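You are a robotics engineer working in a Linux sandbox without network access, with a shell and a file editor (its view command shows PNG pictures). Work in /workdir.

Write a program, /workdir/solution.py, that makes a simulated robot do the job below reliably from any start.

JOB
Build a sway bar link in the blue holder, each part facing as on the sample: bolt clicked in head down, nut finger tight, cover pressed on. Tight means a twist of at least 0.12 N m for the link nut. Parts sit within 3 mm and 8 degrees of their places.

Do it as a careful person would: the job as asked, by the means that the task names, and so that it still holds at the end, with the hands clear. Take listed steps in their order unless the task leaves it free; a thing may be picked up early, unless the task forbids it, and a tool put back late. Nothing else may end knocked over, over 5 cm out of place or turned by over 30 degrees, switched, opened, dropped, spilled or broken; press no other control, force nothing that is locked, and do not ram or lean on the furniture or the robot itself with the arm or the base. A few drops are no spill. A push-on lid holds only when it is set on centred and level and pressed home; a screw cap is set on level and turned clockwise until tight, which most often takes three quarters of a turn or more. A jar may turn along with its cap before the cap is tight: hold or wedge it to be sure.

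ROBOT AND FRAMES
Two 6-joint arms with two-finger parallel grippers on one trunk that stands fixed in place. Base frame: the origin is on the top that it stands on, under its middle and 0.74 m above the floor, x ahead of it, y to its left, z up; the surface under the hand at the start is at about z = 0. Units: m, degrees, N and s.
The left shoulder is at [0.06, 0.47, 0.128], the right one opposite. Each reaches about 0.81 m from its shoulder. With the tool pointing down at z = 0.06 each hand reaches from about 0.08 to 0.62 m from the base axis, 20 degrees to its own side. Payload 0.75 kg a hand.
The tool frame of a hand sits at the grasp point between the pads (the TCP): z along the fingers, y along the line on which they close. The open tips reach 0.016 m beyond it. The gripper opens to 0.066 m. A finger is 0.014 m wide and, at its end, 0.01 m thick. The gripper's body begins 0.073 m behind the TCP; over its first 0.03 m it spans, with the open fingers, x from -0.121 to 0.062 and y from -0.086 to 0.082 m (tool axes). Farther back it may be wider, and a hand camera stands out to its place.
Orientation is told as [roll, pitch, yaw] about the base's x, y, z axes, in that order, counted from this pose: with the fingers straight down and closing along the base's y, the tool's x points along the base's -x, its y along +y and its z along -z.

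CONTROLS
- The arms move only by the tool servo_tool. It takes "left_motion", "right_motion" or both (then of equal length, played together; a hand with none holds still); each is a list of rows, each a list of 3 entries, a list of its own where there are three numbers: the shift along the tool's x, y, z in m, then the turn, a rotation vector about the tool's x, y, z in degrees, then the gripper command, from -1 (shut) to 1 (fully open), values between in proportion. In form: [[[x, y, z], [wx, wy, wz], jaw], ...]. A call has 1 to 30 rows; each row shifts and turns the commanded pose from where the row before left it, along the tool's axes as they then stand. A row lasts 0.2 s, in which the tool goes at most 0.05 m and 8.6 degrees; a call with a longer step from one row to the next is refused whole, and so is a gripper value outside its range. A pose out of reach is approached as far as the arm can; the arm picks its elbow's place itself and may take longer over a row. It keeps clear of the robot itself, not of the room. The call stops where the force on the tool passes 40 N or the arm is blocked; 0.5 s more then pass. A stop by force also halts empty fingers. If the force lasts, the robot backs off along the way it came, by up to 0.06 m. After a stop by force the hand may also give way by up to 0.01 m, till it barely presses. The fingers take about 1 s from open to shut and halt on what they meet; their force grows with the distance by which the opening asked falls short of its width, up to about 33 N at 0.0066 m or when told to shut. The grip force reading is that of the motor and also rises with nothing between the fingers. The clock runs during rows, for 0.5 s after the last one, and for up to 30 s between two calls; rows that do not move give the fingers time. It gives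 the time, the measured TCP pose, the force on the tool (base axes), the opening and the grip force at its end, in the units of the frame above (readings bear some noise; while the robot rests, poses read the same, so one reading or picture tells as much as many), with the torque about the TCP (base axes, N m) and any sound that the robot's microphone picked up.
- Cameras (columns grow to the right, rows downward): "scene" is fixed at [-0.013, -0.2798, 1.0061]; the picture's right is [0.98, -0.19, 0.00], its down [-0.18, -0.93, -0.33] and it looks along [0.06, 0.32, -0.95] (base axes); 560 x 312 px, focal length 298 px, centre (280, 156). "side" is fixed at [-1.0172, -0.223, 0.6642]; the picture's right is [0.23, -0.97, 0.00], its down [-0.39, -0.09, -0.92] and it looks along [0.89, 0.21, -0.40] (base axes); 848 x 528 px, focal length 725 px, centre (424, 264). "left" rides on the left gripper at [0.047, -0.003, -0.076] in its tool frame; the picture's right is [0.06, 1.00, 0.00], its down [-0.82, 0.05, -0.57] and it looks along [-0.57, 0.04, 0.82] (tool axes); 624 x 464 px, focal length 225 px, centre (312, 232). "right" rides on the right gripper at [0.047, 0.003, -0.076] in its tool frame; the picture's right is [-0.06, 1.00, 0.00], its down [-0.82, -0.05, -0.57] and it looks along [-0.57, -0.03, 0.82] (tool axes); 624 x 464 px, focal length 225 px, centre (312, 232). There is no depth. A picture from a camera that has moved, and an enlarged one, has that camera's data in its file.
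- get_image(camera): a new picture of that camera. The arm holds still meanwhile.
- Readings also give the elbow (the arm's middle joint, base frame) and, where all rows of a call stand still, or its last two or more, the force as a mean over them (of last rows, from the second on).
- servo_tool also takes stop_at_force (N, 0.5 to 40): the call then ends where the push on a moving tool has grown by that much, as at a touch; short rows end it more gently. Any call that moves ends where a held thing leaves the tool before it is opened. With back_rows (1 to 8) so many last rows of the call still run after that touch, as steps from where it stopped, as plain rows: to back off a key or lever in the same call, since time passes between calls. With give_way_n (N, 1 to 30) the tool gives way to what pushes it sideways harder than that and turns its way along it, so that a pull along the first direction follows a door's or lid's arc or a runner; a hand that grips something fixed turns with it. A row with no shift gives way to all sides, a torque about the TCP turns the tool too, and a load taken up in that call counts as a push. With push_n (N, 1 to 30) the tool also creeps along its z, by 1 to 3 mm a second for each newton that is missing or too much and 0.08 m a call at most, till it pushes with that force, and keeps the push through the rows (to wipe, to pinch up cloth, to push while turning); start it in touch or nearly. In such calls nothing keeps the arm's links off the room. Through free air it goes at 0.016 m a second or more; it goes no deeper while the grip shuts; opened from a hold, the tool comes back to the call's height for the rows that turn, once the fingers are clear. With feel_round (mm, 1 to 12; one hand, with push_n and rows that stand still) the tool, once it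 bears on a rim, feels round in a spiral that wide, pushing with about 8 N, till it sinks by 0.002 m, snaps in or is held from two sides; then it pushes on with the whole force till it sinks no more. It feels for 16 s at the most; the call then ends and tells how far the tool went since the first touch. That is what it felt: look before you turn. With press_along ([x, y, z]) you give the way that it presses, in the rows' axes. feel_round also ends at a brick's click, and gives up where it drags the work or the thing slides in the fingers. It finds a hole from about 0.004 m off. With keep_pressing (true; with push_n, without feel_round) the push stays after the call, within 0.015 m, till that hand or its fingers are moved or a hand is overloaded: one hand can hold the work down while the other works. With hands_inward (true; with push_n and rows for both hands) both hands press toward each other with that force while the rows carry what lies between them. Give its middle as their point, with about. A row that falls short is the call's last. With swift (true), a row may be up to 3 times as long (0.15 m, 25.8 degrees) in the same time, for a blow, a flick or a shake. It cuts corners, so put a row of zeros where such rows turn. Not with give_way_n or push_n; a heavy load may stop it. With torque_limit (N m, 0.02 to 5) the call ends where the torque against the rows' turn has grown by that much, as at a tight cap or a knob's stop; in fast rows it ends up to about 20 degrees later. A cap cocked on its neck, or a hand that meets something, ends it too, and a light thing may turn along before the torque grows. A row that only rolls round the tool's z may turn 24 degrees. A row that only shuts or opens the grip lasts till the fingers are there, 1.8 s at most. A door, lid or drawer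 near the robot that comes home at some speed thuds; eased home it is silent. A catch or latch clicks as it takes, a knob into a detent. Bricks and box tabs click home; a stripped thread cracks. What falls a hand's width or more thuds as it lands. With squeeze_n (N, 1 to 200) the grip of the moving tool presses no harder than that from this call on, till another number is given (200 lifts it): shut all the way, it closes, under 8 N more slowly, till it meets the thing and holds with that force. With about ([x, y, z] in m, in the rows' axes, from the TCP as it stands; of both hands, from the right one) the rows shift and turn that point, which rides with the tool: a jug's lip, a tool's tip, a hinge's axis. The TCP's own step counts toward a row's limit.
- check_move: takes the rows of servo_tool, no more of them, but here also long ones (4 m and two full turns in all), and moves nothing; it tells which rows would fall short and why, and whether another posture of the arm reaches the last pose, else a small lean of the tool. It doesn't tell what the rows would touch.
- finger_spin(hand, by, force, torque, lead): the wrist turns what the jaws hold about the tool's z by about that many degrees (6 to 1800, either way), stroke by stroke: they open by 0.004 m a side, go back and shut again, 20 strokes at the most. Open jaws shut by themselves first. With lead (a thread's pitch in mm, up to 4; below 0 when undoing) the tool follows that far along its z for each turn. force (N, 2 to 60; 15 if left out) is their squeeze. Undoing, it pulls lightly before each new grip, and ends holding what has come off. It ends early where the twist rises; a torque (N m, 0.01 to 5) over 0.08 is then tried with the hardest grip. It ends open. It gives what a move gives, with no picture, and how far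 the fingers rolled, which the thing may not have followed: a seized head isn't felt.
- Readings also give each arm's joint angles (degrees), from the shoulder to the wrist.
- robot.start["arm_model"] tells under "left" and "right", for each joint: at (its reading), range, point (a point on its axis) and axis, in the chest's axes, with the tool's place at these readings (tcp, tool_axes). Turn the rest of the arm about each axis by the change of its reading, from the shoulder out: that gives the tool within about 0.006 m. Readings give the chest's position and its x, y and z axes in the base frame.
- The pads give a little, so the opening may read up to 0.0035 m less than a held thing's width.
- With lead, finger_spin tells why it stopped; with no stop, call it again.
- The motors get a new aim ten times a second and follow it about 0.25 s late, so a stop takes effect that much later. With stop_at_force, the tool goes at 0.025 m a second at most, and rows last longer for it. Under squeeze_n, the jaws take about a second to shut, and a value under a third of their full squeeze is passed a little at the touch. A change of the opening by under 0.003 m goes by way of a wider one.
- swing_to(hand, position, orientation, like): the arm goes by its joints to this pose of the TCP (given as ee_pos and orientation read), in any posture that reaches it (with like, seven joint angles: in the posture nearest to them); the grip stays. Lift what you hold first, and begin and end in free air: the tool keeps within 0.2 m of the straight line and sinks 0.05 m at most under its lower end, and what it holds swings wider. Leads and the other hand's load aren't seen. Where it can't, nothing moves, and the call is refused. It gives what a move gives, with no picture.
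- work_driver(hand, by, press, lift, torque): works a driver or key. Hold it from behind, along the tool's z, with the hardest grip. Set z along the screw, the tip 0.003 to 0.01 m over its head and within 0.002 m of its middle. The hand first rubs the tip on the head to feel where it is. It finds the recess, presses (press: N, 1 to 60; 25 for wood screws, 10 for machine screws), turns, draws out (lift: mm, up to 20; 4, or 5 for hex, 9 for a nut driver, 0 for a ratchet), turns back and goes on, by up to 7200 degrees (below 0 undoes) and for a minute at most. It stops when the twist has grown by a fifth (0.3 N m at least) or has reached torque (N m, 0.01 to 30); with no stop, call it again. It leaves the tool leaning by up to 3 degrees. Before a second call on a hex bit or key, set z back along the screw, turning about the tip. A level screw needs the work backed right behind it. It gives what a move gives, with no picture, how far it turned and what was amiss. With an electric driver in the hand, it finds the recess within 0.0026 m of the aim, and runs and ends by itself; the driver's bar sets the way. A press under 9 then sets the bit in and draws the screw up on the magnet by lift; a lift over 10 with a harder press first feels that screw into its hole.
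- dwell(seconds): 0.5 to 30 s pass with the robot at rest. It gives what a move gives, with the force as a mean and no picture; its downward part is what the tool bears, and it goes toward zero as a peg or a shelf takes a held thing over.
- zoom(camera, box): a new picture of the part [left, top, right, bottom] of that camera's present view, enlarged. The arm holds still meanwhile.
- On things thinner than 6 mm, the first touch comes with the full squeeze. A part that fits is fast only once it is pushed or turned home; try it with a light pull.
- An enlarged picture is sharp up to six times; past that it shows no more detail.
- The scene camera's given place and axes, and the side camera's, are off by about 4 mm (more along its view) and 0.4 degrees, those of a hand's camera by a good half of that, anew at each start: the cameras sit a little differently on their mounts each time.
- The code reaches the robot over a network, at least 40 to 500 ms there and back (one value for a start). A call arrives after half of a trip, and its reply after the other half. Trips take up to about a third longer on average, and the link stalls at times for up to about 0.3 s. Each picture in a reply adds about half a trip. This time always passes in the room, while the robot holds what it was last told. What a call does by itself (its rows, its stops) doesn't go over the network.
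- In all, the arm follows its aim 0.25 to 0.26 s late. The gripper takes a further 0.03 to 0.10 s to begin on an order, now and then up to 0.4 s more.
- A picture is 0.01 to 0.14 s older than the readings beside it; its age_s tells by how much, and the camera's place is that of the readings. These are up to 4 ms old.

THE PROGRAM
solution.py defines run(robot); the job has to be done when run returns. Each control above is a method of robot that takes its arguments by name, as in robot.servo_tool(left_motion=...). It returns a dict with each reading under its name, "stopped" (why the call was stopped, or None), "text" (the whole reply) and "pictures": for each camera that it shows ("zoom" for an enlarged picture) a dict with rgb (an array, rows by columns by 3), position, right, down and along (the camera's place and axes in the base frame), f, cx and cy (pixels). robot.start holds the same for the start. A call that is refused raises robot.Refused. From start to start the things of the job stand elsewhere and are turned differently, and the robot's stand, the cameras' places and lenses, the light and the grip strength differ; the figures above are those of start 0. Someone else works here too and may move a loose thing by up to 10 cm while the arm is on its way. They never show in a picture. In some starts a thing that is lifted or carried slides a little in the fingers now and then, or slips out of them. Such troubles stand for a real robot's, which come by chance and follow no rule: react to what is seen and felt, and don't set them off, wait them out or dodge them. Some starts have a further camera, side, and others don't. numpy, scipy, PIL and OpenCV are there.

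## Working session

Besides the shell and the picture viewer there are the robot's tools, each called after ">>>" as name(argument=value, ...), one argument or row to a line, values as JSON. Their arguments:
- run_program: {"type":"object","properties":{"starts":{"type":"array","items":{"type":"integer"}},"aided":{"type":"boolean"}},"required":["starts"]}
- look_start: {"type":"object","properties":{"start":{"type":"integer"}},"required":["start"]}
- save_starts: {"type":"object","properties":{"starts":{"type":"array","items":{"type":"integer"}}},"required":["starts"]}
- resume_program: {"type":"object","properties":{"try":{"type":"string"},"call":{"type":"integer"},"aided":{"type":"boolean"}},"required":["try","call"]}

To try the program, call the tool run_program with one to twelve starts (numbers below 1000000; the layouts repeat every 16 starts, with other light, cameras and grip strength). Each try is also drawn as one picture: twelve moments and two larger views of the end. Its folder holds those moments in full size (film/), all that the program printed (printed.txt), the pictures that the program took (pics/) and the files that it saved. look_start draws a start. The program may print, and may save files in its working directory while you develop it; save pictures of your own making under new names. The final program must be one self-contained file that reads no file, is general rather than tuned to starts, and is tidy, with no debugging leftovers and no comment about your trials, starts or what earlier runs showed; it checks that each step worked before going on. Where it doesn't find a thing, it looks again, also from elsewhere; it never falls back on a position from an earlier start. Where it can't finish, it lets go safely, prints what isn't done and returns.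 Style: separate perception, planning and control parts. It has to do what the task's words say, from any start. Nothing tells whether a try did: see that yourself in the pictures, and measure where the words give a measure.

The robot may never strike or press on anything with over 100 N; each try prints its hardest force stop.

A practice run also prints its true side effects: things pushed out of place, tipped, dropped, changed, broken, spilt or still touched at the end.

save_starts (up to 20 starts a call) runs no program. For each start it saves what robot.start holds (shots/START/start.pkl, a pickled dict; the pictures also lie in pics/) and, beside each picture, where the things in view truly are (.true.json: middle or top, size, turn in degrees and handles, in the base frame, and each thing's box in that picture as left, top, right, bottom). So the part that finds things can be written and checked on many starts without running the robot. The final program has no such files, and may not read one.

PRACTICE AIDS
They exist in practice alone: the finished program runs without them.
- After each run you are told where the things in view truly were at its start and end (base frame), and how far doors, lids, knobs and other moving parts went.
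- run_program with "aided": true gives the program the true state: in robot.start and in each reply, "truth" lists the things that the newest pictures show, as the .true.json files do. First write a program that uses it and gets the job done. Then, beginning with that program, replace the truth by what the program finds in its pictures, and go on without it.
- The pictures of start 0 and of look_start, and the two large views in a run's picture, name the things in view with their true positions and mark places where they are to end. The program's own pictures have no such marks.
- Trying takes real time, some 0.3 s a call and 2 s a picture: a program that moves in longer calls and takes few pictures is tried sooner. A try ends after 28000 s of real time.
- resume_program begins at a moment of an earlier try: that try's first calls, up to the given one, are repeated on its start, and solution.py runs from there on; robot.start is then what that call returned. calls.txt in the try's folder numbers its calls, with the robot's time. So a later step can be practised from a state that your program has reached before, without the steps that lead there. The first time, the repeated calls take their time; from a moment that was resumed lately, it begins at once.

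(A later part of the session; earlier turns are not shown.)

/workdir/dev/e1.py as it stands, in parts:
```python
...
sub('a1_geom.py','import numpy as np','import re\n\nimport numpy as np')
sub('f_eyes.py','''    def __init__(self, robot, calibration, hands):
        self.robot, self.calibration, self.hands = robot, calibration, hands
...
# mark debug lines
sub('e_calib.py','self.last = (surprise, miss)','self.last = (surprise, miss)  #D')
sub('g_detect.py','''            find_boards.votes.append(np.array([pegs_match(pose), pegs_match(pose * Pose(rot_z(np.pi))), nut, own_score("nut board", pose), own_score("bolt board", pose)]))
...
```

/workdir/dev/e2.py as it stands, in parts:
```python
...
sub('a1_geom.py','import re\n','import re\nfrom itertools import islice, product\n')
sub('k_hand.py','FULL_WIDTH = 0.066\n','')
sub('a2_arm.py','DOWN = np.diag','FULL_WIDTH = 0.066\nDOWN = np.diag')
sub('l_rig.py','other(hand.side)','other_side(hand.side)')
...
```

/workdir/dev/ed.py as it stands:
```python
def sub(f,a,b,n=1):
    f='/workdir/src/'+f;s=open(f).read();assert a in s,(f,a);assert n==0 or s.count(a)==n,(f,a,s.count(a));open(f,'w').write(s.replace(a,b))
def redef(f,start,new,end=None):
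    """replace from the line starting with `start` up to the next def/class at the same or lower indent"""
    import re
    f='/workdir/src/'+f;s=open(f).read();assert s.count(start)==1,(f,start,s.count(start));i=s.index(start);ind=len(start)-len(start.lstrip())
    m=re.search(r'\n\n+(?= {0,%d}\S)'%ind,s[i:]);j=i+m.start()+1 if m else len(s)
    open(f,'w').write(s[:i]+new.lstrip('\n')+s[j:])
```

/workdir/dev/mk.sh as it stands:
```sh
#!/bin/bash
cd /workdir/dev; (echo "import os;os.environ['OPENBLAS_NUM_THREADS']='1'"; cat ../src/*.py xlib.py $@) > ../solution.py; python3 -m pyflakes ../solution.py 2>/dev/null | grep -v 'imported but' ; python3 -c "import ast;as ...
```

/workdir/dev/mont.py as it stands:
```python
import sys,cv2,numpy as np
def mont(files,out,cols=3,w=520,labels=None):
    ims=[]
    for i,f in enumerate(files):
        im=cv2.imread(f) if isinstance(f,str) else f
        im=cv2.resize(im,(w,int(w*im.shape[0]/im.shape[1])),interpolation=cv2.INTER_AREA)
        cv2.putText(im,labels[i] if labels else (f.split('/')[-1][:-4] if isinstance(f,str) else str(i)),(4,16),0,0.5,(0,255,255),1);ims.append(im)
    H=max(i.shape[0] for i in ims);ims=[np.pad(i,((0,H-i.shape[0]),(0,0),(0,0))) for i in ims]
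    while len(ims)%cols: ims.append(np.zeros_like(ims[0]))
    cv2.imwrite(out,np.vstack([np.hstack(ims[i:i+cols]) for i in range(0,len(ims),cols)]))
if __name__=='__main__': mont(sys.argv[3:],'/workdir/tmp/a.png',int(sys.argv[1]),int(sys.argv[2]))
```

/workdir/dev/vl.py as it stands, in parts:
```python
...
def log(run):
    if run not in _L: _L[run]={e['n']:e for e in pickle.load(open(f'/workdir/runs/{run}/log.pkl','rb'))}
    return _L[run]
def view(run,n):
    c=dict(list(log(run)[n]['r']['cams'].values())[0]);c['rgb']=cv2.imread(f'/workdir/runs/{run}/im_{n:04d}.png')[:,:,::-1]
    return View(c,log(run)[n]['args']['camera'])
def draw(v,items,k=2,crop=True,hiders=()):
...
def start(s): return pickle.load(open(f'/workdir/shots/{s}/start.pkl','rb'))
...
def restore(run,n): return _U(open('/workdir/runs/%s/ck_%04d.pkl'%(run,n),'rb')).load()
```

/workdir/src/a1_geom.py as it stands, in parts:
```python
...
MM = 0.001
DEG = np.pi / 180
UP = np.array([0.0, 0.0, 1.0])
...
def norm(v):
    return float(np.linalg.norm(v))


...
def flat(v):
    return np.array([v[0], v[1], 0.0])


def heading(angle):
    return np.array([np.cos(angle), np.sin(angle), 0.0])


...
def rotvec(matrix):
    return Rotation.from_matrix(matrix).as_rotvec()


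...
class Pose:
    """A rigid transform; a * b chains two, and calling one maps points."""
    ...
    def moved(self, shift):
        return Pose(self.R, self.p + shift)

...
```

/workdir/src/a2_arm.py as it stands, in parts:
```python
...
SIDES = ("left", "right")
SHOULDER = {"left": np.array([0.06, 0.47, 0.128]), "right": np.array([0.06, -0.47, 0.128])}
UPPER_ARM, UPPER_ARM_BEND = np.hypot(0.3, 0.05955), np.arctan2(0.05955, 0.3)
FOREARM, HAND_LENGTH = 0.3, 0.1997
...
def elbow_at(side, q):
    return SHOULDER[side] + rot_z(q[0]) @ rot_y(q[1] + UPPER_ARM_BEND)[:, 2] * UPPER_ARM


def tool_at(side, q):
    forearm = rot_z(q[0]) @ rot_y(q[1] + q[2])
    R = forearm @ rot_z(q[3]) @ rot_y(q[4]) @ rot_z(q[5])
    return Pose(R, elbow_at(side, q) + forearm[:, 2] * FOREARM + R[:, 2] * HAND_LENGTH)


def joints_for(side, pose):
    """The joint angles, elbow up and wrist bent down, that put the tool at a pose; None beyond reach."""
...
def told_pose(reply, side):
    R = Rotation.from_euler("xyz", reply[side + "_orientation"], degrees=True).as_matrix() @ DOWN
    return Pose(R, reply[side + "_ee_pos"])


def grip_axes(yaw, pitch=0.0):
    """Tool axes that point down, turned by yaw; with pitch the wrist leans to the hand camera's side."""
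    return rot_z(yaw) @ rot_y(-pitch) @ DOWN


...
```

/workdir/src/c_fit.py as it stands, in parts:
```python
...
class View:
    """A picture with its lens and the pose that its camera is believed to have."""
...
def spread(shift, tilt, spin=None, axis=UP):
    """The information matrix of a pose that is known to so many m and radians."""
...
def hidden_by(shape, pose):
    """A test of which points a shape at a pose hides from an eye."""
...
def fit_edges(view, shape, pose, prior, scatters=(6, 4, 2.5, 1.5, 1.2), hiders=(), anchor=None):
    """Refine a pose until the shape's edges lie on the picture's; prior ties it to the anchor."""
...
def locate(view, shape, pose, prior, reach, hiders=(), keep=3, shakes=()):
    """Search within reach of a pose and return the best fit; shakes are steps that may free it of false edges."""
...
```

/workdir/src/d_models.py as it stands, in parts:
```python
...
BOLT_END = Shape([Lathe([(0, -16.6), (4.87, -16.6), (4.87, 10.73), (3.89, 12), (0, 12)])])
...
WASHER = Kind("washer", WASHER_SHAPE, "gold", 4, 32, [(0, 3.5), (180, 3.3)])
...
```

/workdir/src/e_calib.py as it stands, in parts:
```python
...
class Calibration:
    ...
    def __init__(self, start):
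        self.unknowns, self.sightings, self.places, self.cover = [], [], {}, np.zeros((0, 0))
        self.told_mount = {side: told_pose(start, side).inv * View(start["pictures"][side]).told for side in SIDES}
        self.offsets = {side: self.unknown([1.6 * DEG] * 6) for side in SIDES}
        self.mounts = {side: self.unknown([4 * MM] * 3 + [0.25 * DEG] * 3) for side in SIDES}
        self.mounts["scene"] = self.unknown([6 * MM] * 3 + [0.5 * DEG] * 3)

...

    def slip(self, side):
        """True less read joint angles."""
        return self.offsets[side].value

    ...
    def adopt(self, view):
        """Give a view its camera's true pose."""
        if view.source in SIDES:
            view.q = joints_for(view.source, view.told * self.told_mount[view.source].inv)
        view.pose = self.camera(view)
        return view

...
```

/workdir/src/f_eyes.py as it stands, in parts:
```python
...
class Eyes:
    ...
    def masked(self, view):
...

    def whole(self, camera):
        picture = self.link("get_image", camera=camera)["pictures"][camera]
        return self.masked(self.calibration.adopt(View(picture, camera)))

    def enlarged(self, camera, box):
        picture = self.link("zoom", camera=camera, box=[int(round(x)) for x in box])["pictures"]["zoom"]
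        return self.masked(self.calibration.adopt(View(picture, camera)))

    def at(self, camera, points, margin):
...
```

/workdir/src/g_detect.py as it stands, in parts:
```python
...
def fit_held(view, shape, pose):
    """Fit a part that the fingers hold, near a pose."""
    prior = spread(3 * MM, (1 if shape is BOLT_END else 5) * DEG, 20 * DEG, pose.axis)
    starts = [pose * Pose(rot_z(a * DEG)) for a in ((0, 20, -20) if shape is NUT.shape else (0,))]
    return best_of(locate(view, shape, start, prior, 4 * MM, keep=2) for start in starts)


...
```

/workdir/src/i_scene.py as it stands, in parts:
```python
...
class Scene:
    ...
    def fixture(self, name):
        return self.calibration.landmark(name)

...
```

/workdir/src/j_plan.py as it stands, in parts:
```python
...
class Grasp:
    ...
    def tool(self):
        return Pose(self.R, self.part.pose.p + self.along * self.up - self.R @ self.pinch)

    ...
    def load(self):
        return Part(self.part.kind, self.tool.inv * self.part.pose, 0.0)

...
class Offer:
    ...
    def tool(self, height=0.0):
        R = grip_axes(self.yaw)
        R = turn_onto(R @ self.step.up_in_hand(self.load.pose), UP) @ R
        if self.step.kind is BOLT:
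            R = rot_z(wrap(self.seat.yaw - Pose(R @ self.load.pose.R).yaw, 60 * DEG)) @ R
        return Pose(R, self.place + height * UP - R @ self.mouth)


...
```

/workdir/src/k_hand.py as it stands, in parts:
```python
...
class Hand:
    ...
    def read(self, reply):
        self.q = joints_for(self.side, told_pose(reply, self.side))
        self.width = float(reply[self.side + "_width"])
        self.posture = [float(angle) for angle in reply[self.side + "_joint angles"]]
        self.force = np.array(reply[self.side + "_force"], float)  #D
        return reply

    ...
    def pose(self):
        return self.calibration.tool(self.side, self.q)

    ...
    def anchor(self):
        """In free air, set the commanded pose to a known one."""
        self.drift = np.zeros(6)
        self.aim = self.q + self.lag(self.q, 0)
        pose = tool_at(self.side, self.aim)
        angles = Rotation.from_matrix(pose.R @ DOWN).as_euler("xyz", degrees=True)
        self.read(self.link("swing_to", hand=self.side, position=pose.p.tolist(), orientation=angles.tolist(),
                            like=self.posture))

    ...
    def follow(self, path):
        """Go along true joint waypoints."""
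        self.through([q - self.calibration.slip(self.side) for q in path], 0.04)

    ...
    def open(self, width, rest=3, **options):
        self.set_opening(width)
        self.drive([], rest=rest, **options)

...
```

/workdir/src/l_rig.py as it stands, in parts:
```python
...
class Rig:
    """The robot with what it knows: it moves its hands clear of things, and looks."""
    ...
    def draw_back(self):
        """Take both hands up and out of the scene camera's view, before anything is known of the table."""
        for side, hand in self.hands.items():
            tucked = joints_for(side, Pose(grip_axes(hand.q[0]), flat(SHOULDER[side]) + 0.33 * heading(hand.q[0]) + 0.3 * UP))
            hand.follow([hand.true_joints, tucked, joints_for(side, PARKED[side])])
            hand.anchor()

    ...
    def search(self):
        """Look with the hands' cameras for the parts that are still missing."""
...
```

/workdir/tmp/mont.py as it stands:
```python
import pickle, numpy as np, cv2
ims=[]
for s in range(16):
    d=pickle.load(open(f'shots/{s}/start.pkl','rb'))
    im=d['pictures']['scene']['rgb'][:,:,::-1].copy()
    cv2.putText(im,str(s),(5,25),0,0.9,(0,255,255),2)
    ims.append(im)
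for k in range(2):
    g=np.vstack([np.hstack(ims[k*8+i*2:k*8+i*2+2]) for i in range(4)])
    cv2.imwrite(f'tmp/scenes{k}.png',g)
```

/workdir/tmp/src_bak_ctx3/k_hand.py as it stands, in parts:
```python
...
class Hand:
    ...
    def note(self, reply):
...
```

View /workdir/tmp/a.png

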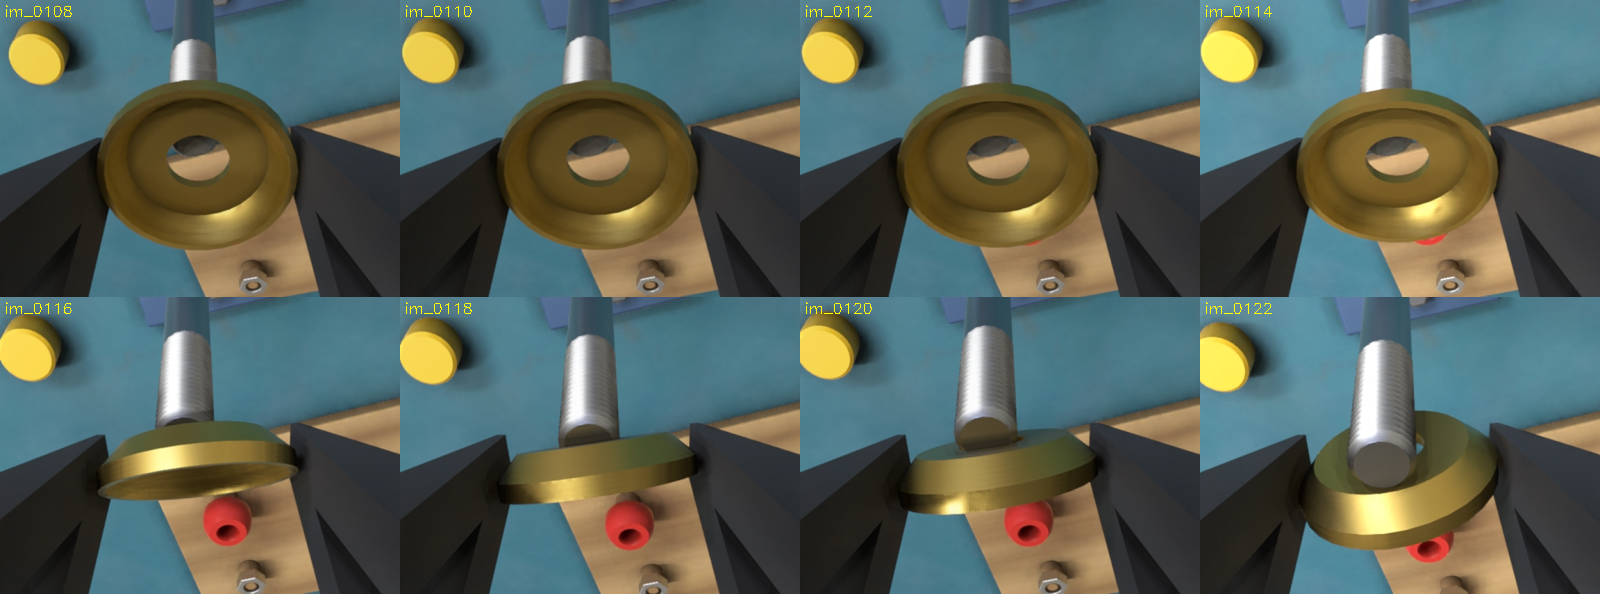

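```bash
cd /workdir/dev; cat > g40.py <<'E'
exec(open('vl.py').read())
rig=restore('023_start33',101);cal=rig.calibration;hand=rig.hands['right']
def V(run,n):
    v=cal.adopt(view(run,n));return rig.eyes.masked(v)
run='026_start33'
v=V(run,103);tool=cal.tool('right',v.q)
f=fit_held(v,WASHER.shape,tool*hand.load.pose);print((tool.inv*f.pose).p*1000,f.score)
f2=fit_edges(v,WASHER.shape,tool*hand.load.pose,spread(3*MM,5*DEG,20*DEG),(2,1.5,1.2));print((tool.inv*f2.pose).p*1000,f2.score)
ims=[draw(v,[(WASHER.shape,f.pose)]),draw(v,[(WASHER.shape,f2.pose)])]
v=V(run,104);hid=[hidden_by(WASHER.shape,f2.pose)]
end=Pose(None,np.r_[rig.scene.fixture('holder').p[:2],0.174]);print(end.p*1000)
f3=locate(v,BOLT_END,end,spread((3*MM,3*MM,1.5*MM),1*DEG,20*DEG),5*MM,hid,keep=3);print(f3.pose.p*1000,f3.score)
ims+=[draw(v,[(BOLT_END,f3.pose)],hiders=hid),draw(v,[(BOLT_END,Pose(None,(0.13,0,0.174)))],hiders=hid)]
mont(ims,'/workdir/tmp/a.png',2,700)
E
OPENBLAS_NUM_THREADS=1 python3 g40.py
```

```text
[ 4.17 -0.04 10.86] 0.6080088883461765
[ 3.34 -0.04  9.45] 0.2207130639940345
[141.06  -0.06 174.  ]
[141.52   0.92 174.56] 0.5835074064884639
```

View /workdir/tmp/a.png

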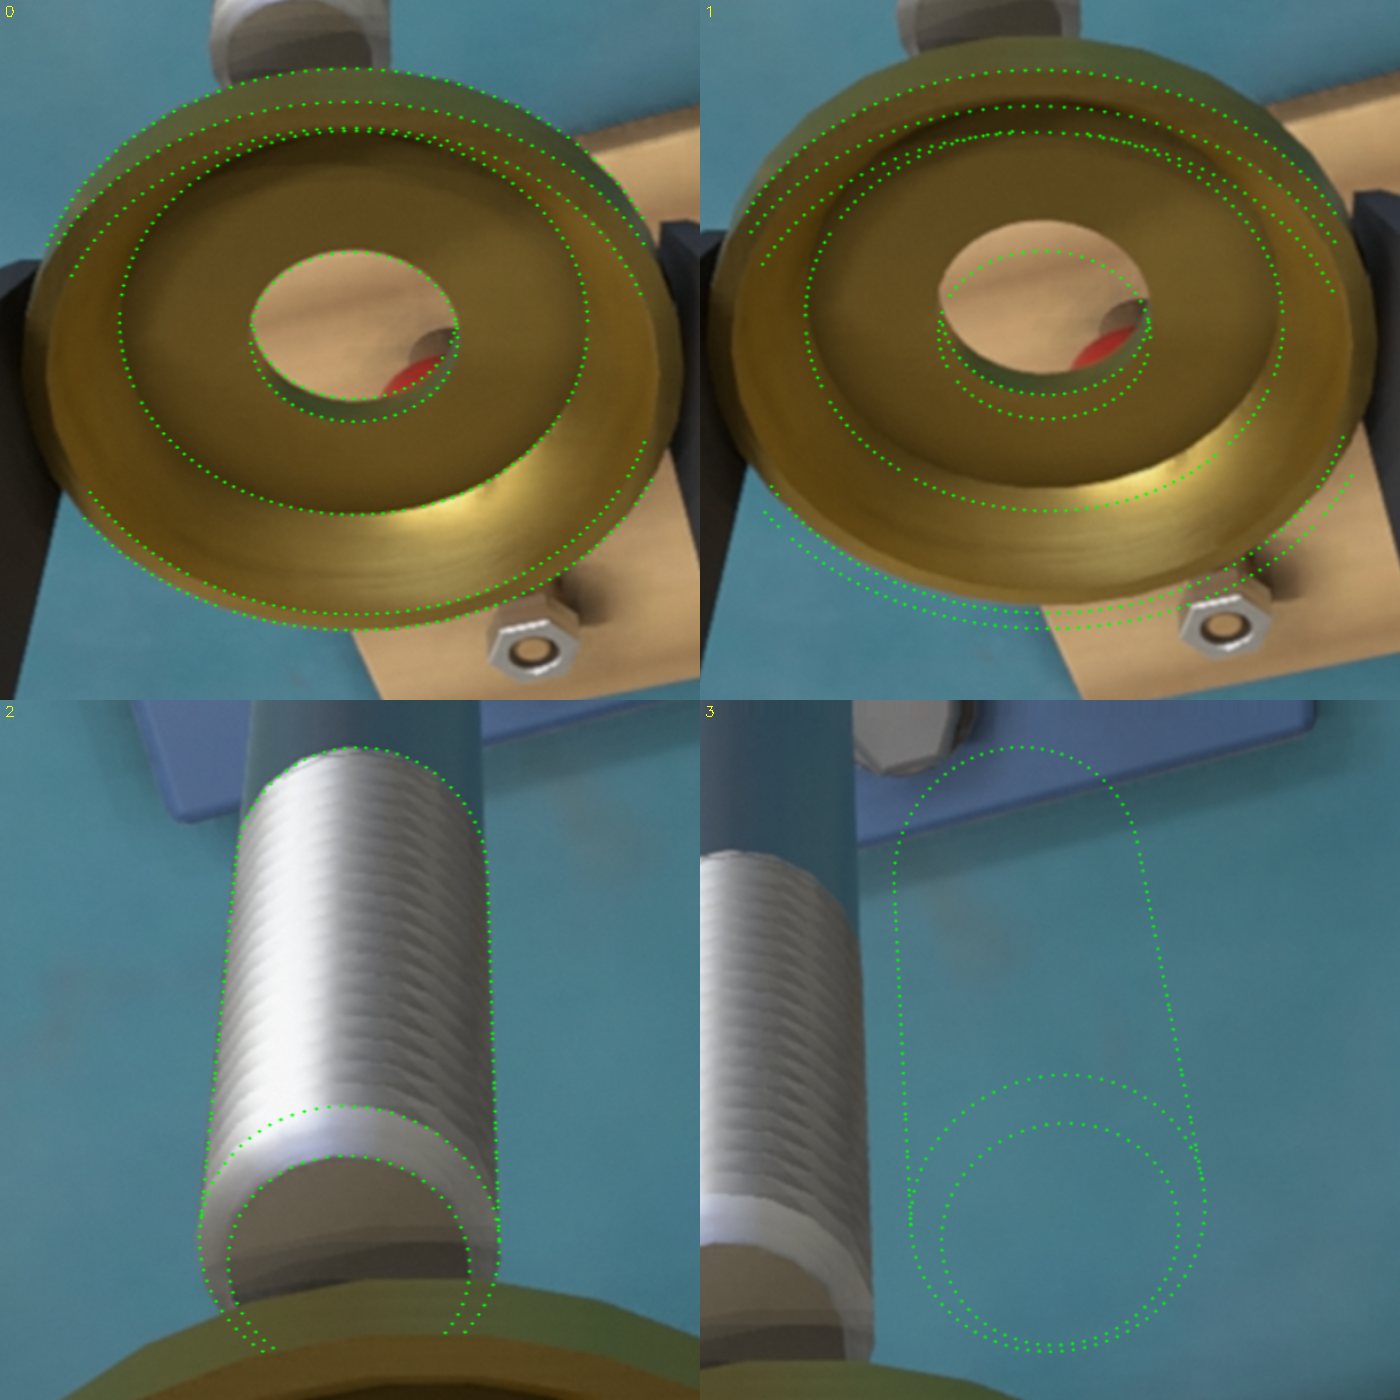

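```bash
cd /workdir/dev; cat > g41.py <<'E'
exec(open('vl.py').read())
rig=restore('023_start33',101);cal=rig.calibration
for run,rng in (('023_start33',range(90,119)),('026_start33',range(100,123))):
    L=log(run);last=None
    for n in rng:
        if n not in L: continue
        e=L[n];r=e['r']
        if 'right_ee_pos' in r: last=told_pose(r,'right');t=r['clock']
        elif e['args'].get('camera')=='right' and last:
            v=view(run,n);tool=v.told*cal.told_mount['right'].inv;c=list(r['cams'].values())[0]
            print(run,n,(last.inv*tool).p*1000,rotvec((last.inv*tool).R)/DEG,{k:c[k] for k in c if k in('age_s',)},r.get('clock',0)-t, e['args']['box'],c['f'],c['cx'],c['cy'])
E
OPENBLAS_NUM_THREADS=1 python3 g41.py
```

```text
023_start33 93 [-0.47  0.39  0.72] [-0.14 -0.04  0.04] {'age_s': 0.018} -178.2 [229, 96, 388, 214] 881.9 325.7 534.2
023_start33 95 [-1.11  0.53 -0.09] [-0.11 -0.03 -0.02] {'age_s': 0.041} -181.1 [228, 120, 387, 238] 881.9 329.7 440.0
023_start33 101 [-0.97  0.75 -0.14] [-0.12 -0.05 -0.03] {'age_s': 0.038} -189.0 [221, 133, 396, 262] 801.2 324.5 355.0
023_start33 103 [-2.09  0.07 -0.22] [-0.15 -0.08 -0.18] {'age_s': 0.025} -193.8 [220, 130, 396, 260] 796.7 326.2 363.2
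023_start33 104 [-2.34 -0.48 -0.02] [-0.17 -0.11 -0.21] {'age_s': 0.017} -193.8 [248, 113, 352, 190] 1348.3 384.0 715.0
023_start33 118 [-0.92  0.53  0.53] [-0.13 -0.06 -0.03] {'age_s': 0.046} -216.8 [261, 131, 365, 209] 1336.7 306.1 600.8
026_start33 103 [-2.36  0.4  -0.02] [-0.15 -0.14 -0.1 ] {'age_s': 0.019} -190.9 [220, 130, 396, 260] 796.7 326.2 363.2
026_start33 104 [-2.51  0.41 -0.12] [-0.14 -0.16 -0.11] {'age_s': 0.04} -190.9 [249, 112, 354, 190] 1335.4 374.4 713.4
026_start33 108 [-1.71  0.34 -0.43] [-0.18 -0.02 -0.02] {'age_s': 0.032} -196.2 [226, 130, 390, 252] 854.6 327.2 387.9
026_start33 110 [-1.65  0.39 -0.04] [-0.18 -0.04 -0.04] {'age_s': 0.037} -198.4 [226, 130, 390, 252] 854.6 327.2 387.9
026_start33 112 [-1.62  0.39 -0.02] [-0.19 -0.02 -0.03] {'age_s': 0.03} -199.9 [226, 130, 390, 252] 854.6 327.2 387.9
026_start33 114 [-1.68  0.28 -0.15] [-0.17 -0.05 -0.04] {'age_s': 0.02} -201.4 [226, 130, 390, 252] 854.6 327.2 387.9
026_start33 116 [-1.34  0.13  0.26] [-0.16  0.01 -0.02] {'age_s': 0.037} -203.0 [226, 130, 390, 252] 854.6 327.2 387.9
026_start33 118 [-1.77  0.17  0.04] [-0.1  -0.05  0.03] {'age_s': 0.03} -204.5 [226, 130, 390, 252] 854.6 327.2 387.9
026_start33 120 [-1.58  0.33  0.08] [-0.14 -0.01 -0.04] {'age_s': 0.043} -206.0 [226, 130, 390, 252] 854.6 327.2 387.9
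026_start33 122 [-1.68  0.26 -0.08] [-0.17 -0.05  0.  ] {'age_s': 0.026} -207.5 [226, 130, 390, 252] 854.6 327.2 387.9
```

```bash
cd /workdir/dev; cat > g41.py <<'E'
exec(open('vl.py').read())
for run in ('023_start29','023_start33','023_start35','023_start38'):
    L=log(run);cks=sorted(glob.glob(f'/workdir/runs/{run}/ck_*'));rig=restore(run,int(cks[0][-8:-4]));cal=rig.calibration
    for side in SIDES:
        last=None;D=[];M=[]
        for n in sorted(L):
            e=L[n];r=e['r']
            if side+'_ee_pos' in r:
                last=told_pose(r,side);rows=e['args'].get(side+'_motion');still=rows is None or not np.any(rows[-1][0]);sp=0 if still else norm(rows[-1][0])*1000;first=True
            elif e['args'].get('camera')==side and last:
                c=dict(list(r['cams'].values())[0]);c['rgb']=np.zeros((2,2,3),np.uint8);v=View(c);d=last.inv*v.told*cal.told_mount[side].inv
                D.append(np.r_[d.p*1000,rotvec(d.R)/DEG,sp,first]);first=False
        D=np.array(D);print(run,side,'mount',cal.told_mount[side].p*1000,rotvec(cal.told_mount[side].R)/DEG)
        for lab,m in (('still',D[:,6]==0),('slow',(D[:,6]>0)&(D[:,6]<12)),('fast',D[:,6]>=12)):
            if m.any(): print('    ',lab,m.sum(),np.median(D[m,:6],0),D[m,:6].std(0))
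E
OPENBLAS_NUM_THREADS=1 python3 g41.py; cat ../start0/pics/000_left.json; python3 - <<'E'
import pickle
L=pickle.load(open('/workdir/runs/023_start33/log.pkl','rb'))
print(L[102]['r']['text'][:1500]);print(L[101]['r']['text'][:1500])
E
```

```text
023_start29 left mount [ 46.79  -2.66 -75.69] [-27.94 -26.47  83.61]
     still 5 [ 0.14 -0.11 -0.35 -0.06 -0.17  0.04] [0.16 0.07 0.25 0.02 0.03 0.01]
     slow 16 [ 0.09 -0.18  0.1  -0.04 -0.11 -0.02] [0.31 0.16 0.29 0.07 0.07 0.08]
     fast 15 [-0.37 -0.29  0.57 -0.01 -0.16  0.14] [0.54 0.53 0.24 0.06 0.08 0.09]
023_start29 right mount [ 45.72   2.72 -75.19] [-26.77 -28.57  90.21]
     still 1 [-0.23  0.16 -0.25  0.02 -0.03 -0.03] [0. 0. 0. 0. 0. 0.]
     slow 29 [ 0.74 -1.01 -0.18 -0.12  0.04  0.02] [0.79 0.42 0.5  0.08 0.1  0.08]
     fast 24 [ 1.01 -0.92  0.14 -0.11  0.02 -0.01] [0.68 0.71 0.44 0.09 0.09 0.12]
023_start33 left mount [ 46.9   -3.2  -75.77] [-28.06 -26.37  83.59]
     still 1 [-0.23  0.38  0.1   0.02 -0.08  0.05] [0. 0. 0. 0. 0. 0.]
     slow 9 [ 0.13  0.36  0.11  0.07 -0.08 -0.05] [0.23 0.18 0.19 0.07 0.09 0.11]
     fast 13 [ 0.04  0.14  0.3   0.14 -0.    0.09] [0.77 0.47 0.35 0.05 0.11 0.09]
023_start33 right mount [ 47.92   3.52 -75.4 ] [-26.79 -28.52  90.17]
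     still 5 [-1.22  0.42 -0.15 -0.12 -0.01  0.01] [0.51 0.1  0.1  0.04 0.01 0.02]
     slow 16 [-1.42  0.36 -0.12 -0.13 -0.04 -0.02] [0.61 0.44 0.4  0.06 0.07 0.13]
     fast 19 [-1.6   0.66 -0.03 -0.08 -0.02 -0.03] [0.68 0.31 0.33 0.05 0.07 0.09]
023_start35 left mount [ 46.53  -2.84 -75.4 ] [-28.02 -26.46  83.61]
     still 1 [ 0.49  0.14 -0.38 -0.06 -0.1   0.  ] [0. 0. 0. 0. 0. 0.]
     slow 21 [ 0.37  0.11 -0.08 -0.02 -0.08 -0.07] [0.31 0.19 0.24 0.04 0.05 0.07]
     fast 12 [ 0.76  0.25 -0.14 -0.03 -0.11 -0.01] [0.7  0.47 0.18 0.05 0.06 0.1 ]
023_start35 right mount [ 48.07   1.74 -75.41] [-26.82 -28.56  90.25]
     still 7 [ 0.29  1.84 -0.11 -0.09  0.01 -0.04] [0.21 0.74 0.13 0.03 0.04 0.02]
     slow 33 [ 0.21  1.62 -0.22 -0.04  0.02 -0.09] [0.55 0.74 0.31 0.06 0.04 0.09]
     fast 15 [ 0.43  1.78  0.23 -0.09  0.08 -0.09] [1.16 0.74 0.38 0.06 0.12 0.11]
023_start38 left mount [ 47.06  -2.49 -75.61] [-28.05 -26.5   83.49]
     still 1 [ 0.25 -0.42 -0.23 -0.04 -0.12  0.09] [0. 0. 0. 0. 0. 0.]
     slow 15 [ 0.   -0.31  0.1  -0.15 -0.03  0.03] [0.2  0.14 0.25 0.07 0.05 0.08]
     fast 33 [ 0.19 -0.36  0.23 -0.1  -0.06  0.05] [0.78 0.52 0.4  0.06 0.07 0.11]
023_start38 right mount [ 46.13   3.68 -75.53] [-26.86 -28.54  90.09]
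     still 1 [-0.03  0.12  0.05 -0.02 -0.09  0.04] [0. 0. 0. 0. 0. 0.]
     slow 5 [ 0.45 -1.42 -0.24 -0.11 -0.06  0.06] [0.55 1.26 0.85 0.12 0.07 0.21]
     fast 30 [ 0.07 -1.4   0.21  0.03  0.01  0.05] [0.56 0.44 0.4  0.03 0.04 0.12]
{"position": [0.2437, -0.0009, 0.2929], "right": [-0.0565, 0.9983, 0.0157], "down": [0.8212, 0.0375, 0.5695], "along": [0.568, 0.0451, -0.8218], "f": 224.7, "cx": 312.0, "cy": 232.0, "age_s": 0.02}3.55 times; it has an f, cx and cy of its own
clock: 193.8
left_ee_pos: [0.2594, 0.467, 0.2783]
left_orientation: [0.1, 2.1, -0.2]
left_force: [-0.5, -0.2, 0.2]
left_wrist_torque: [-0.01, -0.04, -0.02]
left_width: 0.0661
left_gripper_force: 0.0
left_joint angles: [1.0, -27.9, 0.0, 107.0, -0.1, 103.1, 0.7]
left_elbow: [-0.0278, 0.4723, 0.423]
right_ee_pos: [0.1365, -0.0003, 0.2073]
right_orientation: [1.6, -8.9, 85.2]
right_force: [-3.3, -16.8, -6.4]
right_wrist_torque: [-0.2, -0.07, -0.01]
right_width: 0.0323
right_gripper_force: 33.0
right_joint angles: [79.7, 17.3, 0.0, 71.3, 2.4, 82.9, -5.8]
right_elbow: [0.0838, -0.3277, 0.3954]
right joints allow a turn about the tool's z of: [180.0, -170.0]
chest position: [0.0001, 0.0002, 0.1281]
chest axes: [[1.0, 0.0, 0.0], [0.0, 1.0, 0.0], [0.0, 0.0, 1.0]]
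```

```bash
cd /workdir/dev; cat > g41.py <<'E'
exec(open('vl.py').read())
for run in ('023_start29','023_start33','023_start35','023_start38'):
    L=log(run);cks=sorted(glob.glob(f'/workdir/runs/{run}/ck_*'));rig=restore(run,int(cks[0][-8:-4]));cal=rig.calibration
    for side in SIDES:
        last=None;A=[];b=[];S=[];N=[];Rr=[]
        for n in sorted(L):
            e=L[n];r=e['r']
            if side+'_ee_pos' in r:
                last=told_pose(r,side);rows=e['args'].get(side+'_motion');still=rows is None or not np.any(rows[-1][0]);sp=0 if still else norm(rows[-1][0])*1000;first=True
            elif e['args'].get('camera')==side and last:
                c=dict(list(r['cams'].values())[0]);c['rgb']=np.zeros((2,2,3),np.uint8);v=View(c)
                A.append(np.c_[np.eye(3),last.R]);b.append((v.told.p-last.p)*1000);S.append(sp);N.append(n);Rr.append(rotvec(v.told.R@(last.R@cal.told_mount[side].R).T)/DEG)
        A,b,S=np.array(A),np.array(b),np.array(S);m=S<12
        x=np.linalg.lstsq(np.vstack([A[m].reshape(-1,6),[[0,0,1,0,0,0]]]),np.r_[b[m].ravel(),0],rcond=None)[0];res=b-A@x
        x2=np.linalg.lstsq(A[m][:,:,3:].reshape(-1,3),b[m].ravel(),rcond=None)[0];res2=b-A[:,:,3:]@x2
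        print(run,side,x,'res still',res[S==0].std(0),'slow',res[m].std(0),'fast',res[~m].std(0),'| tool only',x2,res2[m].std(0),'rot',np.mean(Rr,0),np.std(Rr,0))
E
OPENBLAS_NUM_THREADS=1 python3 g41.py
```

```text
023_start29 left [ -0.04   0.03  -0.29  47.02  -2.86 -75.93] res still [0.13 0.15 0.22] slow [0.19 0.2  0.35] fast [0.33 0.41 0.23] | tool only [ 47.08  -2.88 -75.64] [0.2  0.22 0.35] rot [-0.12 -0.06 -0.04] [0.08 0.08 0.11]
023_start29 right [  1.56   0.24   0.16  46.99   2.96 -75.31] res still [0. 0. 0.] slow [0.21 0.41 0.47] fast [0.46 0.71 0.33] | tool only [ 46.52   1.69 -75.38] [0.44 0.69 0.5 ] rot [-0.01  0.11  0.04] [0.1  0.07 0.12]
023_start33 left [ -0.05  -0.    -0.24  46.96  -2.73 -75.84] res still [0. 0. 0.] slow [0.18 0.18 0.13] fast [0.4  0.7  0.24] | tool only [ 46.98  -2.76 -75.62] [0.18 0.21 0.13] rot [-0.08  0.1  -0.01] [0.09 0.06 0.11]
023_start33 right [ -0.66   0.82   0.09  47.13   2.88 -75.46] res still [0.12 0.05 0.12] slow [0.31 0.2  0.34] fast [0.38 0.5  0.24] | tool only [ 46.72   3.61 -75.5 ] [0.46 0.39 0.38] rot [0.07 0.09 0.02] [0.06 0.06 0.11]
023_start35 left [  0.1   -0.16   0.01  47.09  -2.81 -75.44] res still [0. 0. 0.] slow [0.18 0.3  0.26] fast [0.32 0.72 0.3 ] | tool only [ 46.95  -2.8  -75.42] [0.2  0.3  0.27] rot [-0.07 -0.02  0.04] [0.07 0.04 0.08]
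023_start35 right [ -1.02  -1.11  -0.43  46.95   2.65 -75.83] res still [0.21 0.23 0.09] slow [0.19 0.37 0.26] fast [0.24 1.18 0.39] | tool only [ 48.22   3.14 -75.61] [0.41 0.66 0.25] rot [-0.02  0.04  0.1 ] [0.08 0.06 0.1 ]
023_start38 left [  0.01   0.01  -0.1   47.07  -2.96 -75.57] res still [0. 0. 0.] slow [0.18 0.18 0.25] fast [0.37 0.81 0.37] | tool only [ 47.09  -2.95 -75.47] [0.17 0.19 0.25] rot [-0.04 -0.13 -0.03] [0.07 0.06 0.11]
023_start38 right [  0.92   1.12  -0.04  47.25   3.05 -75.22] res still [0. 0. 0.] slow [0.22 0.22 0.74] fast [0.36 0.78 0.31] | tool only [ 46.67   3.09 -75.28] [0.48 0.34 0.76] rot [-0.02 -0.03 -0.03] [0.08 0.04 0.14]
```

```bash
cd /workdir/dev; cat > g42.py <<'E'
exec(open('vl.py').read())
for run in ('023_start29','023_start33','023_start35','023_start38'):
    L=log(run)
    for side in SIDES:
        D=[];E=[]
        for n in sorted(L):
            r=L[n]['r']
            if side+'_ee_pos' in r and side+'_motion' in L[n]['args']:
                t=told_pose(r,side);q=joints_for(side,t);j=np.array(r[side+'_joint angles'])*DEG
                D.append(np.r_[q,j[[0,1,3,4,5,6]]]);E.append(np.r_[t.p,r[side+'_elbow']])
        D=np.array(D);E=np.array(E)
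        sg=np.array([np.sign(np.corrcoef(D[:,k],D[:,6+k])[0,1]) for k in range(6)]);off=np.round(np.median(D[:,:6]-sg*D[:,6:],0)/DEG/90)*90*DEG
        Q=sg*D[:,6:]+off
        print(run,side,sg,off/DEG,'tcp-FK',np.mean([E[i,:3]-tool_at(side,Q[i]).p for i in range(len(Q))],0)*1000,'elbow-FK',np.mean([E[i,3:]-elbow_at(side,Q[i]) for i in range(len(Q))],0)*1000)
for s in range(16):
    st=start(s);o=[]
    for side in SIDES:
        m=told_pose(st,side).inv*View(st['pictures'][side]).told;o+=[m.p*1000,rotvec(m.R)/DEG]
    print(s,*o,st['arm_model']['right'][list(st['arm_model']['right'])[0]] if s<1 else '')
print(start(3)['arm_model']['right']);print(start(3)['arm_model']['left'])
E
OPENBLAS_NUM_THREADS=1 python3 g42.py | cut -c1-900
```

```text
023_start29 left [-1.  1.  1. -1.  1. -1.] [-0. -0.  0. -0. -0. -0.] tcp-FK [ 0.   -0.07  0.07] elbow-FK [-0.09 -0.39 -0.35]
023_start29 right [1. 1. 1. 1. 1. 1.] [-0. -0.  0.  0. -0.  0.] tcp-FK [0.   0.06 0.01] elbow-FK [-0.16  0.1   0.1 ]
023_start33 left [-1.  1.  1. -1.  1. -1.] [ 0. -0.  0.  0. -0. -0.] tcp-FK [ 0.06 -0.05 -0.03] elbow-FK [ 0.3   0.08 -0.09]
023_start33 right [1. 1. 1. 1. 1. 1.] [ 0. -0.  0.  0. -0.  0.] tcp-FK [0.   0.09 0.05] elbow-FK [-0.08 -0.1   0.14]
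023_start35 left [-1.  1.  1. -1.  1. -1.] [-0. -0.  0.  0. -0. -0.] tcp-FK [-0.02 -0.07  0.05] elbow-FK [-0.19  0.24  0.12]
023_start35 right [1. 1. 1. 1. 1. 1.] [-0. -0.  0. -0. -0.  0.] tcp-FK [ 0.04  0.09 -0.01] elbow-FK [ 0.2  -0.   -0.05]
023_start38 left [-1.  1.  1. -1.  1. -1.] [-0. -0.  0. -0. -0. -0.] tcp-FK [-0.01 -0.07  0.03] elbow-FK [0.13 0.05 0.17]
023_start38 right [1. 1. 1. 1. 1. 1.] [ 0. -0.  0. -0. -0.  0.] tcp-FK [-0.03  0.09 -0.02] elbow-FK [-0.65  0.44  0.14]
0 [ 46.99  -3.12 -75.81] [-28.03 -26.32  83.76] [ 47.46   4.2  -75.56] [-26.77 -28.44  90.32] [36.84, -5.84, 0.0, 74.47, -0.1, 111.78, 36.7]
1 [ 47.    -2.97 -75.48] [-28.02 -26.51  83.62] [ 48.25   2.26 -75.42] [-26.79 -28.56  90.21] 
2 [ 47.03  -2.67 -75.39] [-28.06 -26.45  83.62] [ 48.18   3.09 -75.34] [-26.9  -28.48  90.15] 
3 [ 47.    -2.94 -75.48] [-28.03 -26.45  83.61] [ 48.07   2.44 -75.61] [-26.93 -28.54  90.22] 
4 [ 47.23  -3.04 -75.5 ] [-28.04 -26.49  83.65] [ 45.43   3.34 -75.52] [-26.81 -28.6   90.23] 
5 [ 47.19  -2.96 -75.8 ] [-28.05 -26.39  83.63] [ 48.49   2.79 -75.51] [-26.79 -28.5   90.15] 
6 [ 47.23  -2.67 -75.69] [-28.07 -26.39  83.59] [ 46.22   3.33 -75.43] [-26.86 -28.58  90.16] 
7 [ 46.95  -2.92 -75.64] [-28.16 -26.59  83.58] [ 48.32   2.93 -75.29] [-26.98 -28.62  90.22] 
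8 [ 47.1   -2.7  -75.67] [-28.07 -26.58  83.57] [ 45.85   2.57 -75.5 ] [-26.81 -28.64  90.17] 
9 [ 46.96  -2.92 -75.82] [-28.17 -26.51  83.6 ] [ 46.02   2.35 -75.3 ] [-26.98 -28.59  90.22] 
10 [ 46.85  -2.75 -75.42] [-27.99 -26.51  83.59] [ 47.59   1.54 -75.27] [-26.8  -28.55  90.17] 
11 [ 47.12  -3.09 -75.51] [-28.16 -26.38  83.66] [ 45.33   2.84 -75.41] [-27.   -28.48  90.24] 
12 [ 47.32  -2.78 -75.79] [-28.04 -26.48  83.67] [ 47.1    3.81 -75.7 ] [-26.87 -28.61  90.21] 
13 [ 47.02  -2.79 -75.61] [-28.13 -26.45  83.75] [ 46.56   3.59 -75.56] [-26.84 -28.52  90.25] 
14 [ 47.09  -2.55 -75.57] [-28.18 -26.49  83.57] [ 46.46   4.11 -75.54] [-26.96 -28.61  90.12] 
15 [ 47.09  -2.75 -75.42] [-28.01 -26.58  83.53] [ 47.23   3.98 -75.33] [-26.86 -28.66  90.08] 
{'at': [53.3, 24.15, 0.0, 58.03, 0.08, 98.57, 53.5], 'range': [[-175.0, 175.0], [-104.0, 70.0], [0.0, 0.0], [2.0, 178.0], [-175.0, 175.0], [-105.0, 126.0], [-175.0, 175.0]], 'point': [[0.06, -0.47, -0.048], [0.06, -0.47, 0.0], [0.06, -0.47, 0.0], [0.1658, -0.328, 0.2494], [0.2842, -0.1691, 0.2766], [0.3434, -0.0897, 0.2902], [0.3425, -0.0907, 0.1855]], 'axis': [[0.0, 0.0, 1.0], [-0.8018, 0.5976, 0.0], [0.0, 0.0, 0.0], [-0.8018, 0.5976, 0.0], [0.592, 0.7944, 0.1361], [-0.8019, 0.5974, 0.0014], [-0.0089, -0.0096, -0.9999]], 'slides': [False, False, False, False, False, False, False], 'tcp': [0.3417, -0.0916, 0.0905], 'tool_axes': [[-1.0, 0.0041, 0.0081], [0.004, 0.9999, -0.0096], [-0.0081, -0.0096, -0.9999]]}
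{'at': [49.9, 6.8, 0.0, 69.45, -0.02, 104.36, 49.82], 'range': [[-175.0, 175.0], [-104.0, 70.0], [0.0, 0.0], [2.0, 178.0], [-175.0, 175.0], [-105.0, 126.0], [-175.0, 175.0]], 'point': [[0.06, 0.47, -0.048], [0.06, 0.47, 0.0], [0.06, 0.47, 0.0], [0.121, 0.3976, 0.2909], [0.2461, 0.249, 0.3384], [0.3087, 0.1747, 0.3622], [0.308, 0.1756, 0.2574]], 'axis': [[0.0, 0.0, -1.0], [0.7649, 0.6441, 0.0], [0.0, 0.0, 0.0], [0.7649, 0.6441, 0.0], [-0.6257, 0.743, -0.2376], [0.7649, 0.6442, 0.0003], [0.0067, -0.0084, 0.9999]], 'slides': [False, False, False, False, False, False, False], 'tcp': [0.3074, 0.1764, 0.1624], 'tool_axes': [[-1.0, 0.0005, 0.0059], [0.0006, 1.0, 0.0084], [-0.0059, 0.0084, -0.9999]]}
```

```bash
cd /workdir/dev; cp -r ../src ../tmp/src_bak_ctx4; python3 - <<'E'
from ed import *
sub('e_calib.py','''        self.told_mount = {side: told_pose(start, side).inv * View(start["pictures"][side]).told for side in SIDES}
''','''        self.footing, self.told_mount = {}, {}
        for side in SIDES:
            tool, camera = told_pose(start, side), View(start["pictures"][side]).told
            self.footing[side] = flat(camera.p - tool(HAND_CAMERA[side]))
            self.told_mount[side] = tool.moved(self.footing[side]).inv * camera
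''')
sub('e_calib.py','''    def slip(self, side):''','''    def joints(self, reply, side):
        """An arm's joints as they are read, allowing for the footing by which its camera's told place differs."""
        return joints_for(side, told_pose(reply, side).moved(self.footing[side]))

    def slip(self, side):''')
sub('a2_arm.py','''UPPER_ARM, UPPER''','''HAND_CAMERA = {"left": (0.047, -0.003, -0.076), "right": (0.047, 0.003, -0.076)}
UPPER_ARM, UPPER''')
sub('k_hand.py','self.q = joints_for(self.side, told_pose(reply, self.side))','self.q = self.calibration.joints(reply, self.side)')
sub('k_hand.py','''        pose = tool_at(self.side, self.aim)
''','''        pose = tool_at(self.side, self.aim).moved(-self.calibration.footing[self.side])
''')
sub('f_eyes.py','''    def whole(self, camera):
        picture = self.link("get_image", camera=camera)["pictures"][camera]
        return self.masked(self.calibration.adopt(View(picture, camera)))
''','''    def taken(self, picture, camera):
        """The view of a new picture, which also tells where its arm has come to rest."""
        view = self.calibration.adopt(View(picture, camera))
        if camera in SIDES:
            self.hands[camera].q = view.q
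        return self.masked(view)

    def whole(self, camera):
        return self.taken(self.link("get_image", camera=camera)["pictures"][camera], camera)
''')
sub('f_eyes.py','''        picture = self.link("zoom", camera=camera, box=[int(round(x)) for x in box])["pictures"]["zoom"]
        return self.masked(self.calibration.adopt(View(picture, camera)))
''','''        return self.taken(self.link("zoom", camera=camera, box=[int(round(x)) for x in box])["pictures"]["zoom"], camera)
''')
E
cat > z3.py <<'E'
def main(robot):
    rig=Rig(robot);rig.draw_back();hand=rig.hands['left'];side='left';az=-80*DEG
    hand.follow([hand.true_joints,joints_for(side,Pose(grip_axes(az),flat(SHOULDER[side])+0.25*heading(az)+0.25*UP))])
    out={}
    for z in (0.015,0.07,0.15):
      for yr in (0,45,90,135,160):
        row=[]
        for pitch in (-30,-15,0,10,20,30,45):
            R=grip_axes(az+yr*DEG,pitch*DEG);rs=np.arange(0.27,0.10,-0.006)
            poses=[tool_at(side,hand.aim)]+[Pose(R,flat(SHOULDER[side])+r*heading(az)+z*UP) for r in rs]
            rows=[[m.p.tolist(),(rotvec(m.R)/DEG).tolist(),1] for m in (a.inv*b for a,b in zip(poses,poses[1:]))]
            t=robot.check_move(left_motion=rows)['text'];out[z,yr,pitch]=t
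            m=re.search(r'row (\d+)\D[^\n]*',t)
            row.append('%3.0f%s'%(rs[int(m.group(1))-1]*1000,'b' if 'body' in m.group(0)[:70] else '?') if m else '  - ')
        note(z,yr,row)
    pickle.dump(out,open('chk.pkl','wb'));note(out[0.07,0,10])
E
./mk.sh z3.py
```

```text
(no output)
```

>>> run_program(
  starts=[33],
)

```text
start 33: the program ran to its end; ended at 37 s after 110 calls; force stops 0; side effects: none; picture: runs/027_start33/film.png
truly, at the start (base frame, m): dished washer middle [0.177, -0.175, 0.023], turned 97.0 degrees; red bushing middle [-0.013, -0.219, 0.01], turned -97.0 degrees; red bushing middle [0.151, 0.164, 0.029], turned 92.0 degrees; dished washer middle [0.018, 0.223, 0.018], turned 92.0 degrees; black spacer middle [0.151, -0.088, 0.028], turned 28.0 degrees; dished washer middle [0.086, 0.161, 0.023], turned 92.0 degrees; red bushing middle [0.008, 0.307, 0.01], turned 73.0 degrees; red bushing middle [0.112, -0.183, 0.029], turned 97.0 degrees; dished washer middle [0.249, -0.231, 0.018], turned 97.0 degrees; long link bolt middle [0.121, -0.248, 0.091], turned 97.0 degrees; link nut middle [0.148, 0.229, 0.023], turned 92.0 degrees; yellow nut cover middle [0.222, 0.051, 0.009], turned 139.0 degrees; bolt board middle [0.181, -0.21, 0.017], turned 97.0 degrees; nut board middle [0.084, 0.196, 0.013], turned 92.0 degrees
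truly, at the end (base frame, m): dished washer middle [0.177, -0.175, 0.023], turned 97.0 degrees; red bushing middle [-0.013, -0.219, 0.01], turned -97.0 degrees; red bushing middle [0.151, 0.164, 0.029], turned 92.0 degrees; dished washer middle [0.018, 0.223, 0.018], turned 92.0 degrees; black spacer middle [0.151, -0.088, 0.028], turned 28.0 degrees; dished washer middle [0.086, 0.161, 0.023], turned 92.0 degrees; red bushing middle [0.008, 0.307, 0.01], turned 73.0 degrees; red bushing middle [0.112, -0.183, 0.029], turned 97.0 degrees; dished washer middle [0.249, -0.231, 0.018], turned 97.0 degrees; long link bolt middle [0.121, -0.248, 0.091], turned 97.0 degrees; link nut middle [0.148, 0.229, 0.023], turned 92.0 degrees; yellow nut cover middle [0.222, 0.051, 0.009], turned 139.0 degrees; nut board middle [0.084, 0.196, 0.013], turned 92.0 degrees; sample link middle [-0.09, 0.09, 0.094], turned 90.0 degrees; sample sign middle [-0.09, 0.215, 0.023], turned 90.0 degrees; bolt board middle [0.181, -0.21, 0.017], turned 97.0 degrees
```

```bash
cd /workdir/runs; R=$(ls -d 027*); cat $R/notes.txt | cut -c1-900
```

```text
[12] 0.015 0 ['102b', '114b', '150?', '174?', '186?', '198?', '210?']
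[19] 0.015 45 ['138?', '150?', '156?', '174?', '186?', '204?', '228?']
[26] 0.015 90 ['180?', '174?', '180?', '186?', '186?', '186?', '180?']
[33] 0.015 135 ['204?', '186?', '168?', '156?', '150?', '144?', '138?']
[40] 0.015 160 ['252?', '234?', '156?', '138?', '126b', '120b', '114b']
[47] 0.07 0 ['114b', '114b', '108b', '120b', '120b', '150?', '204?']
[54] 0.07 45 ['138?', '132?', '132?', '138?', '144?', '156?', '180?']
[61] 0.07 90 ['156?', '150?', '150?', '156?', '156?', '156?', '162?']
[68] 0.07 135 ['162?', '156?', '138?', '138?', '138?', '138?', '144?']
[75] 0.07 160 ['198?', '156?', '126b', '126b', '126b', '126b', '132?']
[82] 0.15 0 ['  - ', '  - ', '  - ', '  - ', '  - ', '  - ', '  - ']
[89] 0.15 45 ['  - ', '  - ', '  - ', '  - ', '  - ', '102b', '126b']
[96] 0.15 90 ['  - ', '  - ', '  - ', '  - ', '  - ', '  - ', '102b']
[103] 0.15 135 ['102b', '  - ', '  - ', '  - ', '  - ', '  - ', '  - ']
[110] 0.15 160 ['102b', '  - ', '  - ', '  - ', '  - ', '  - ', '  - ']
[110] left hand would fall short: row 26, 27, 28, 29 (row 26: the arm would meet the robot's body; short by 0.004 m and 0.0 degrees; no clear posture reaches the last pose from here)
```

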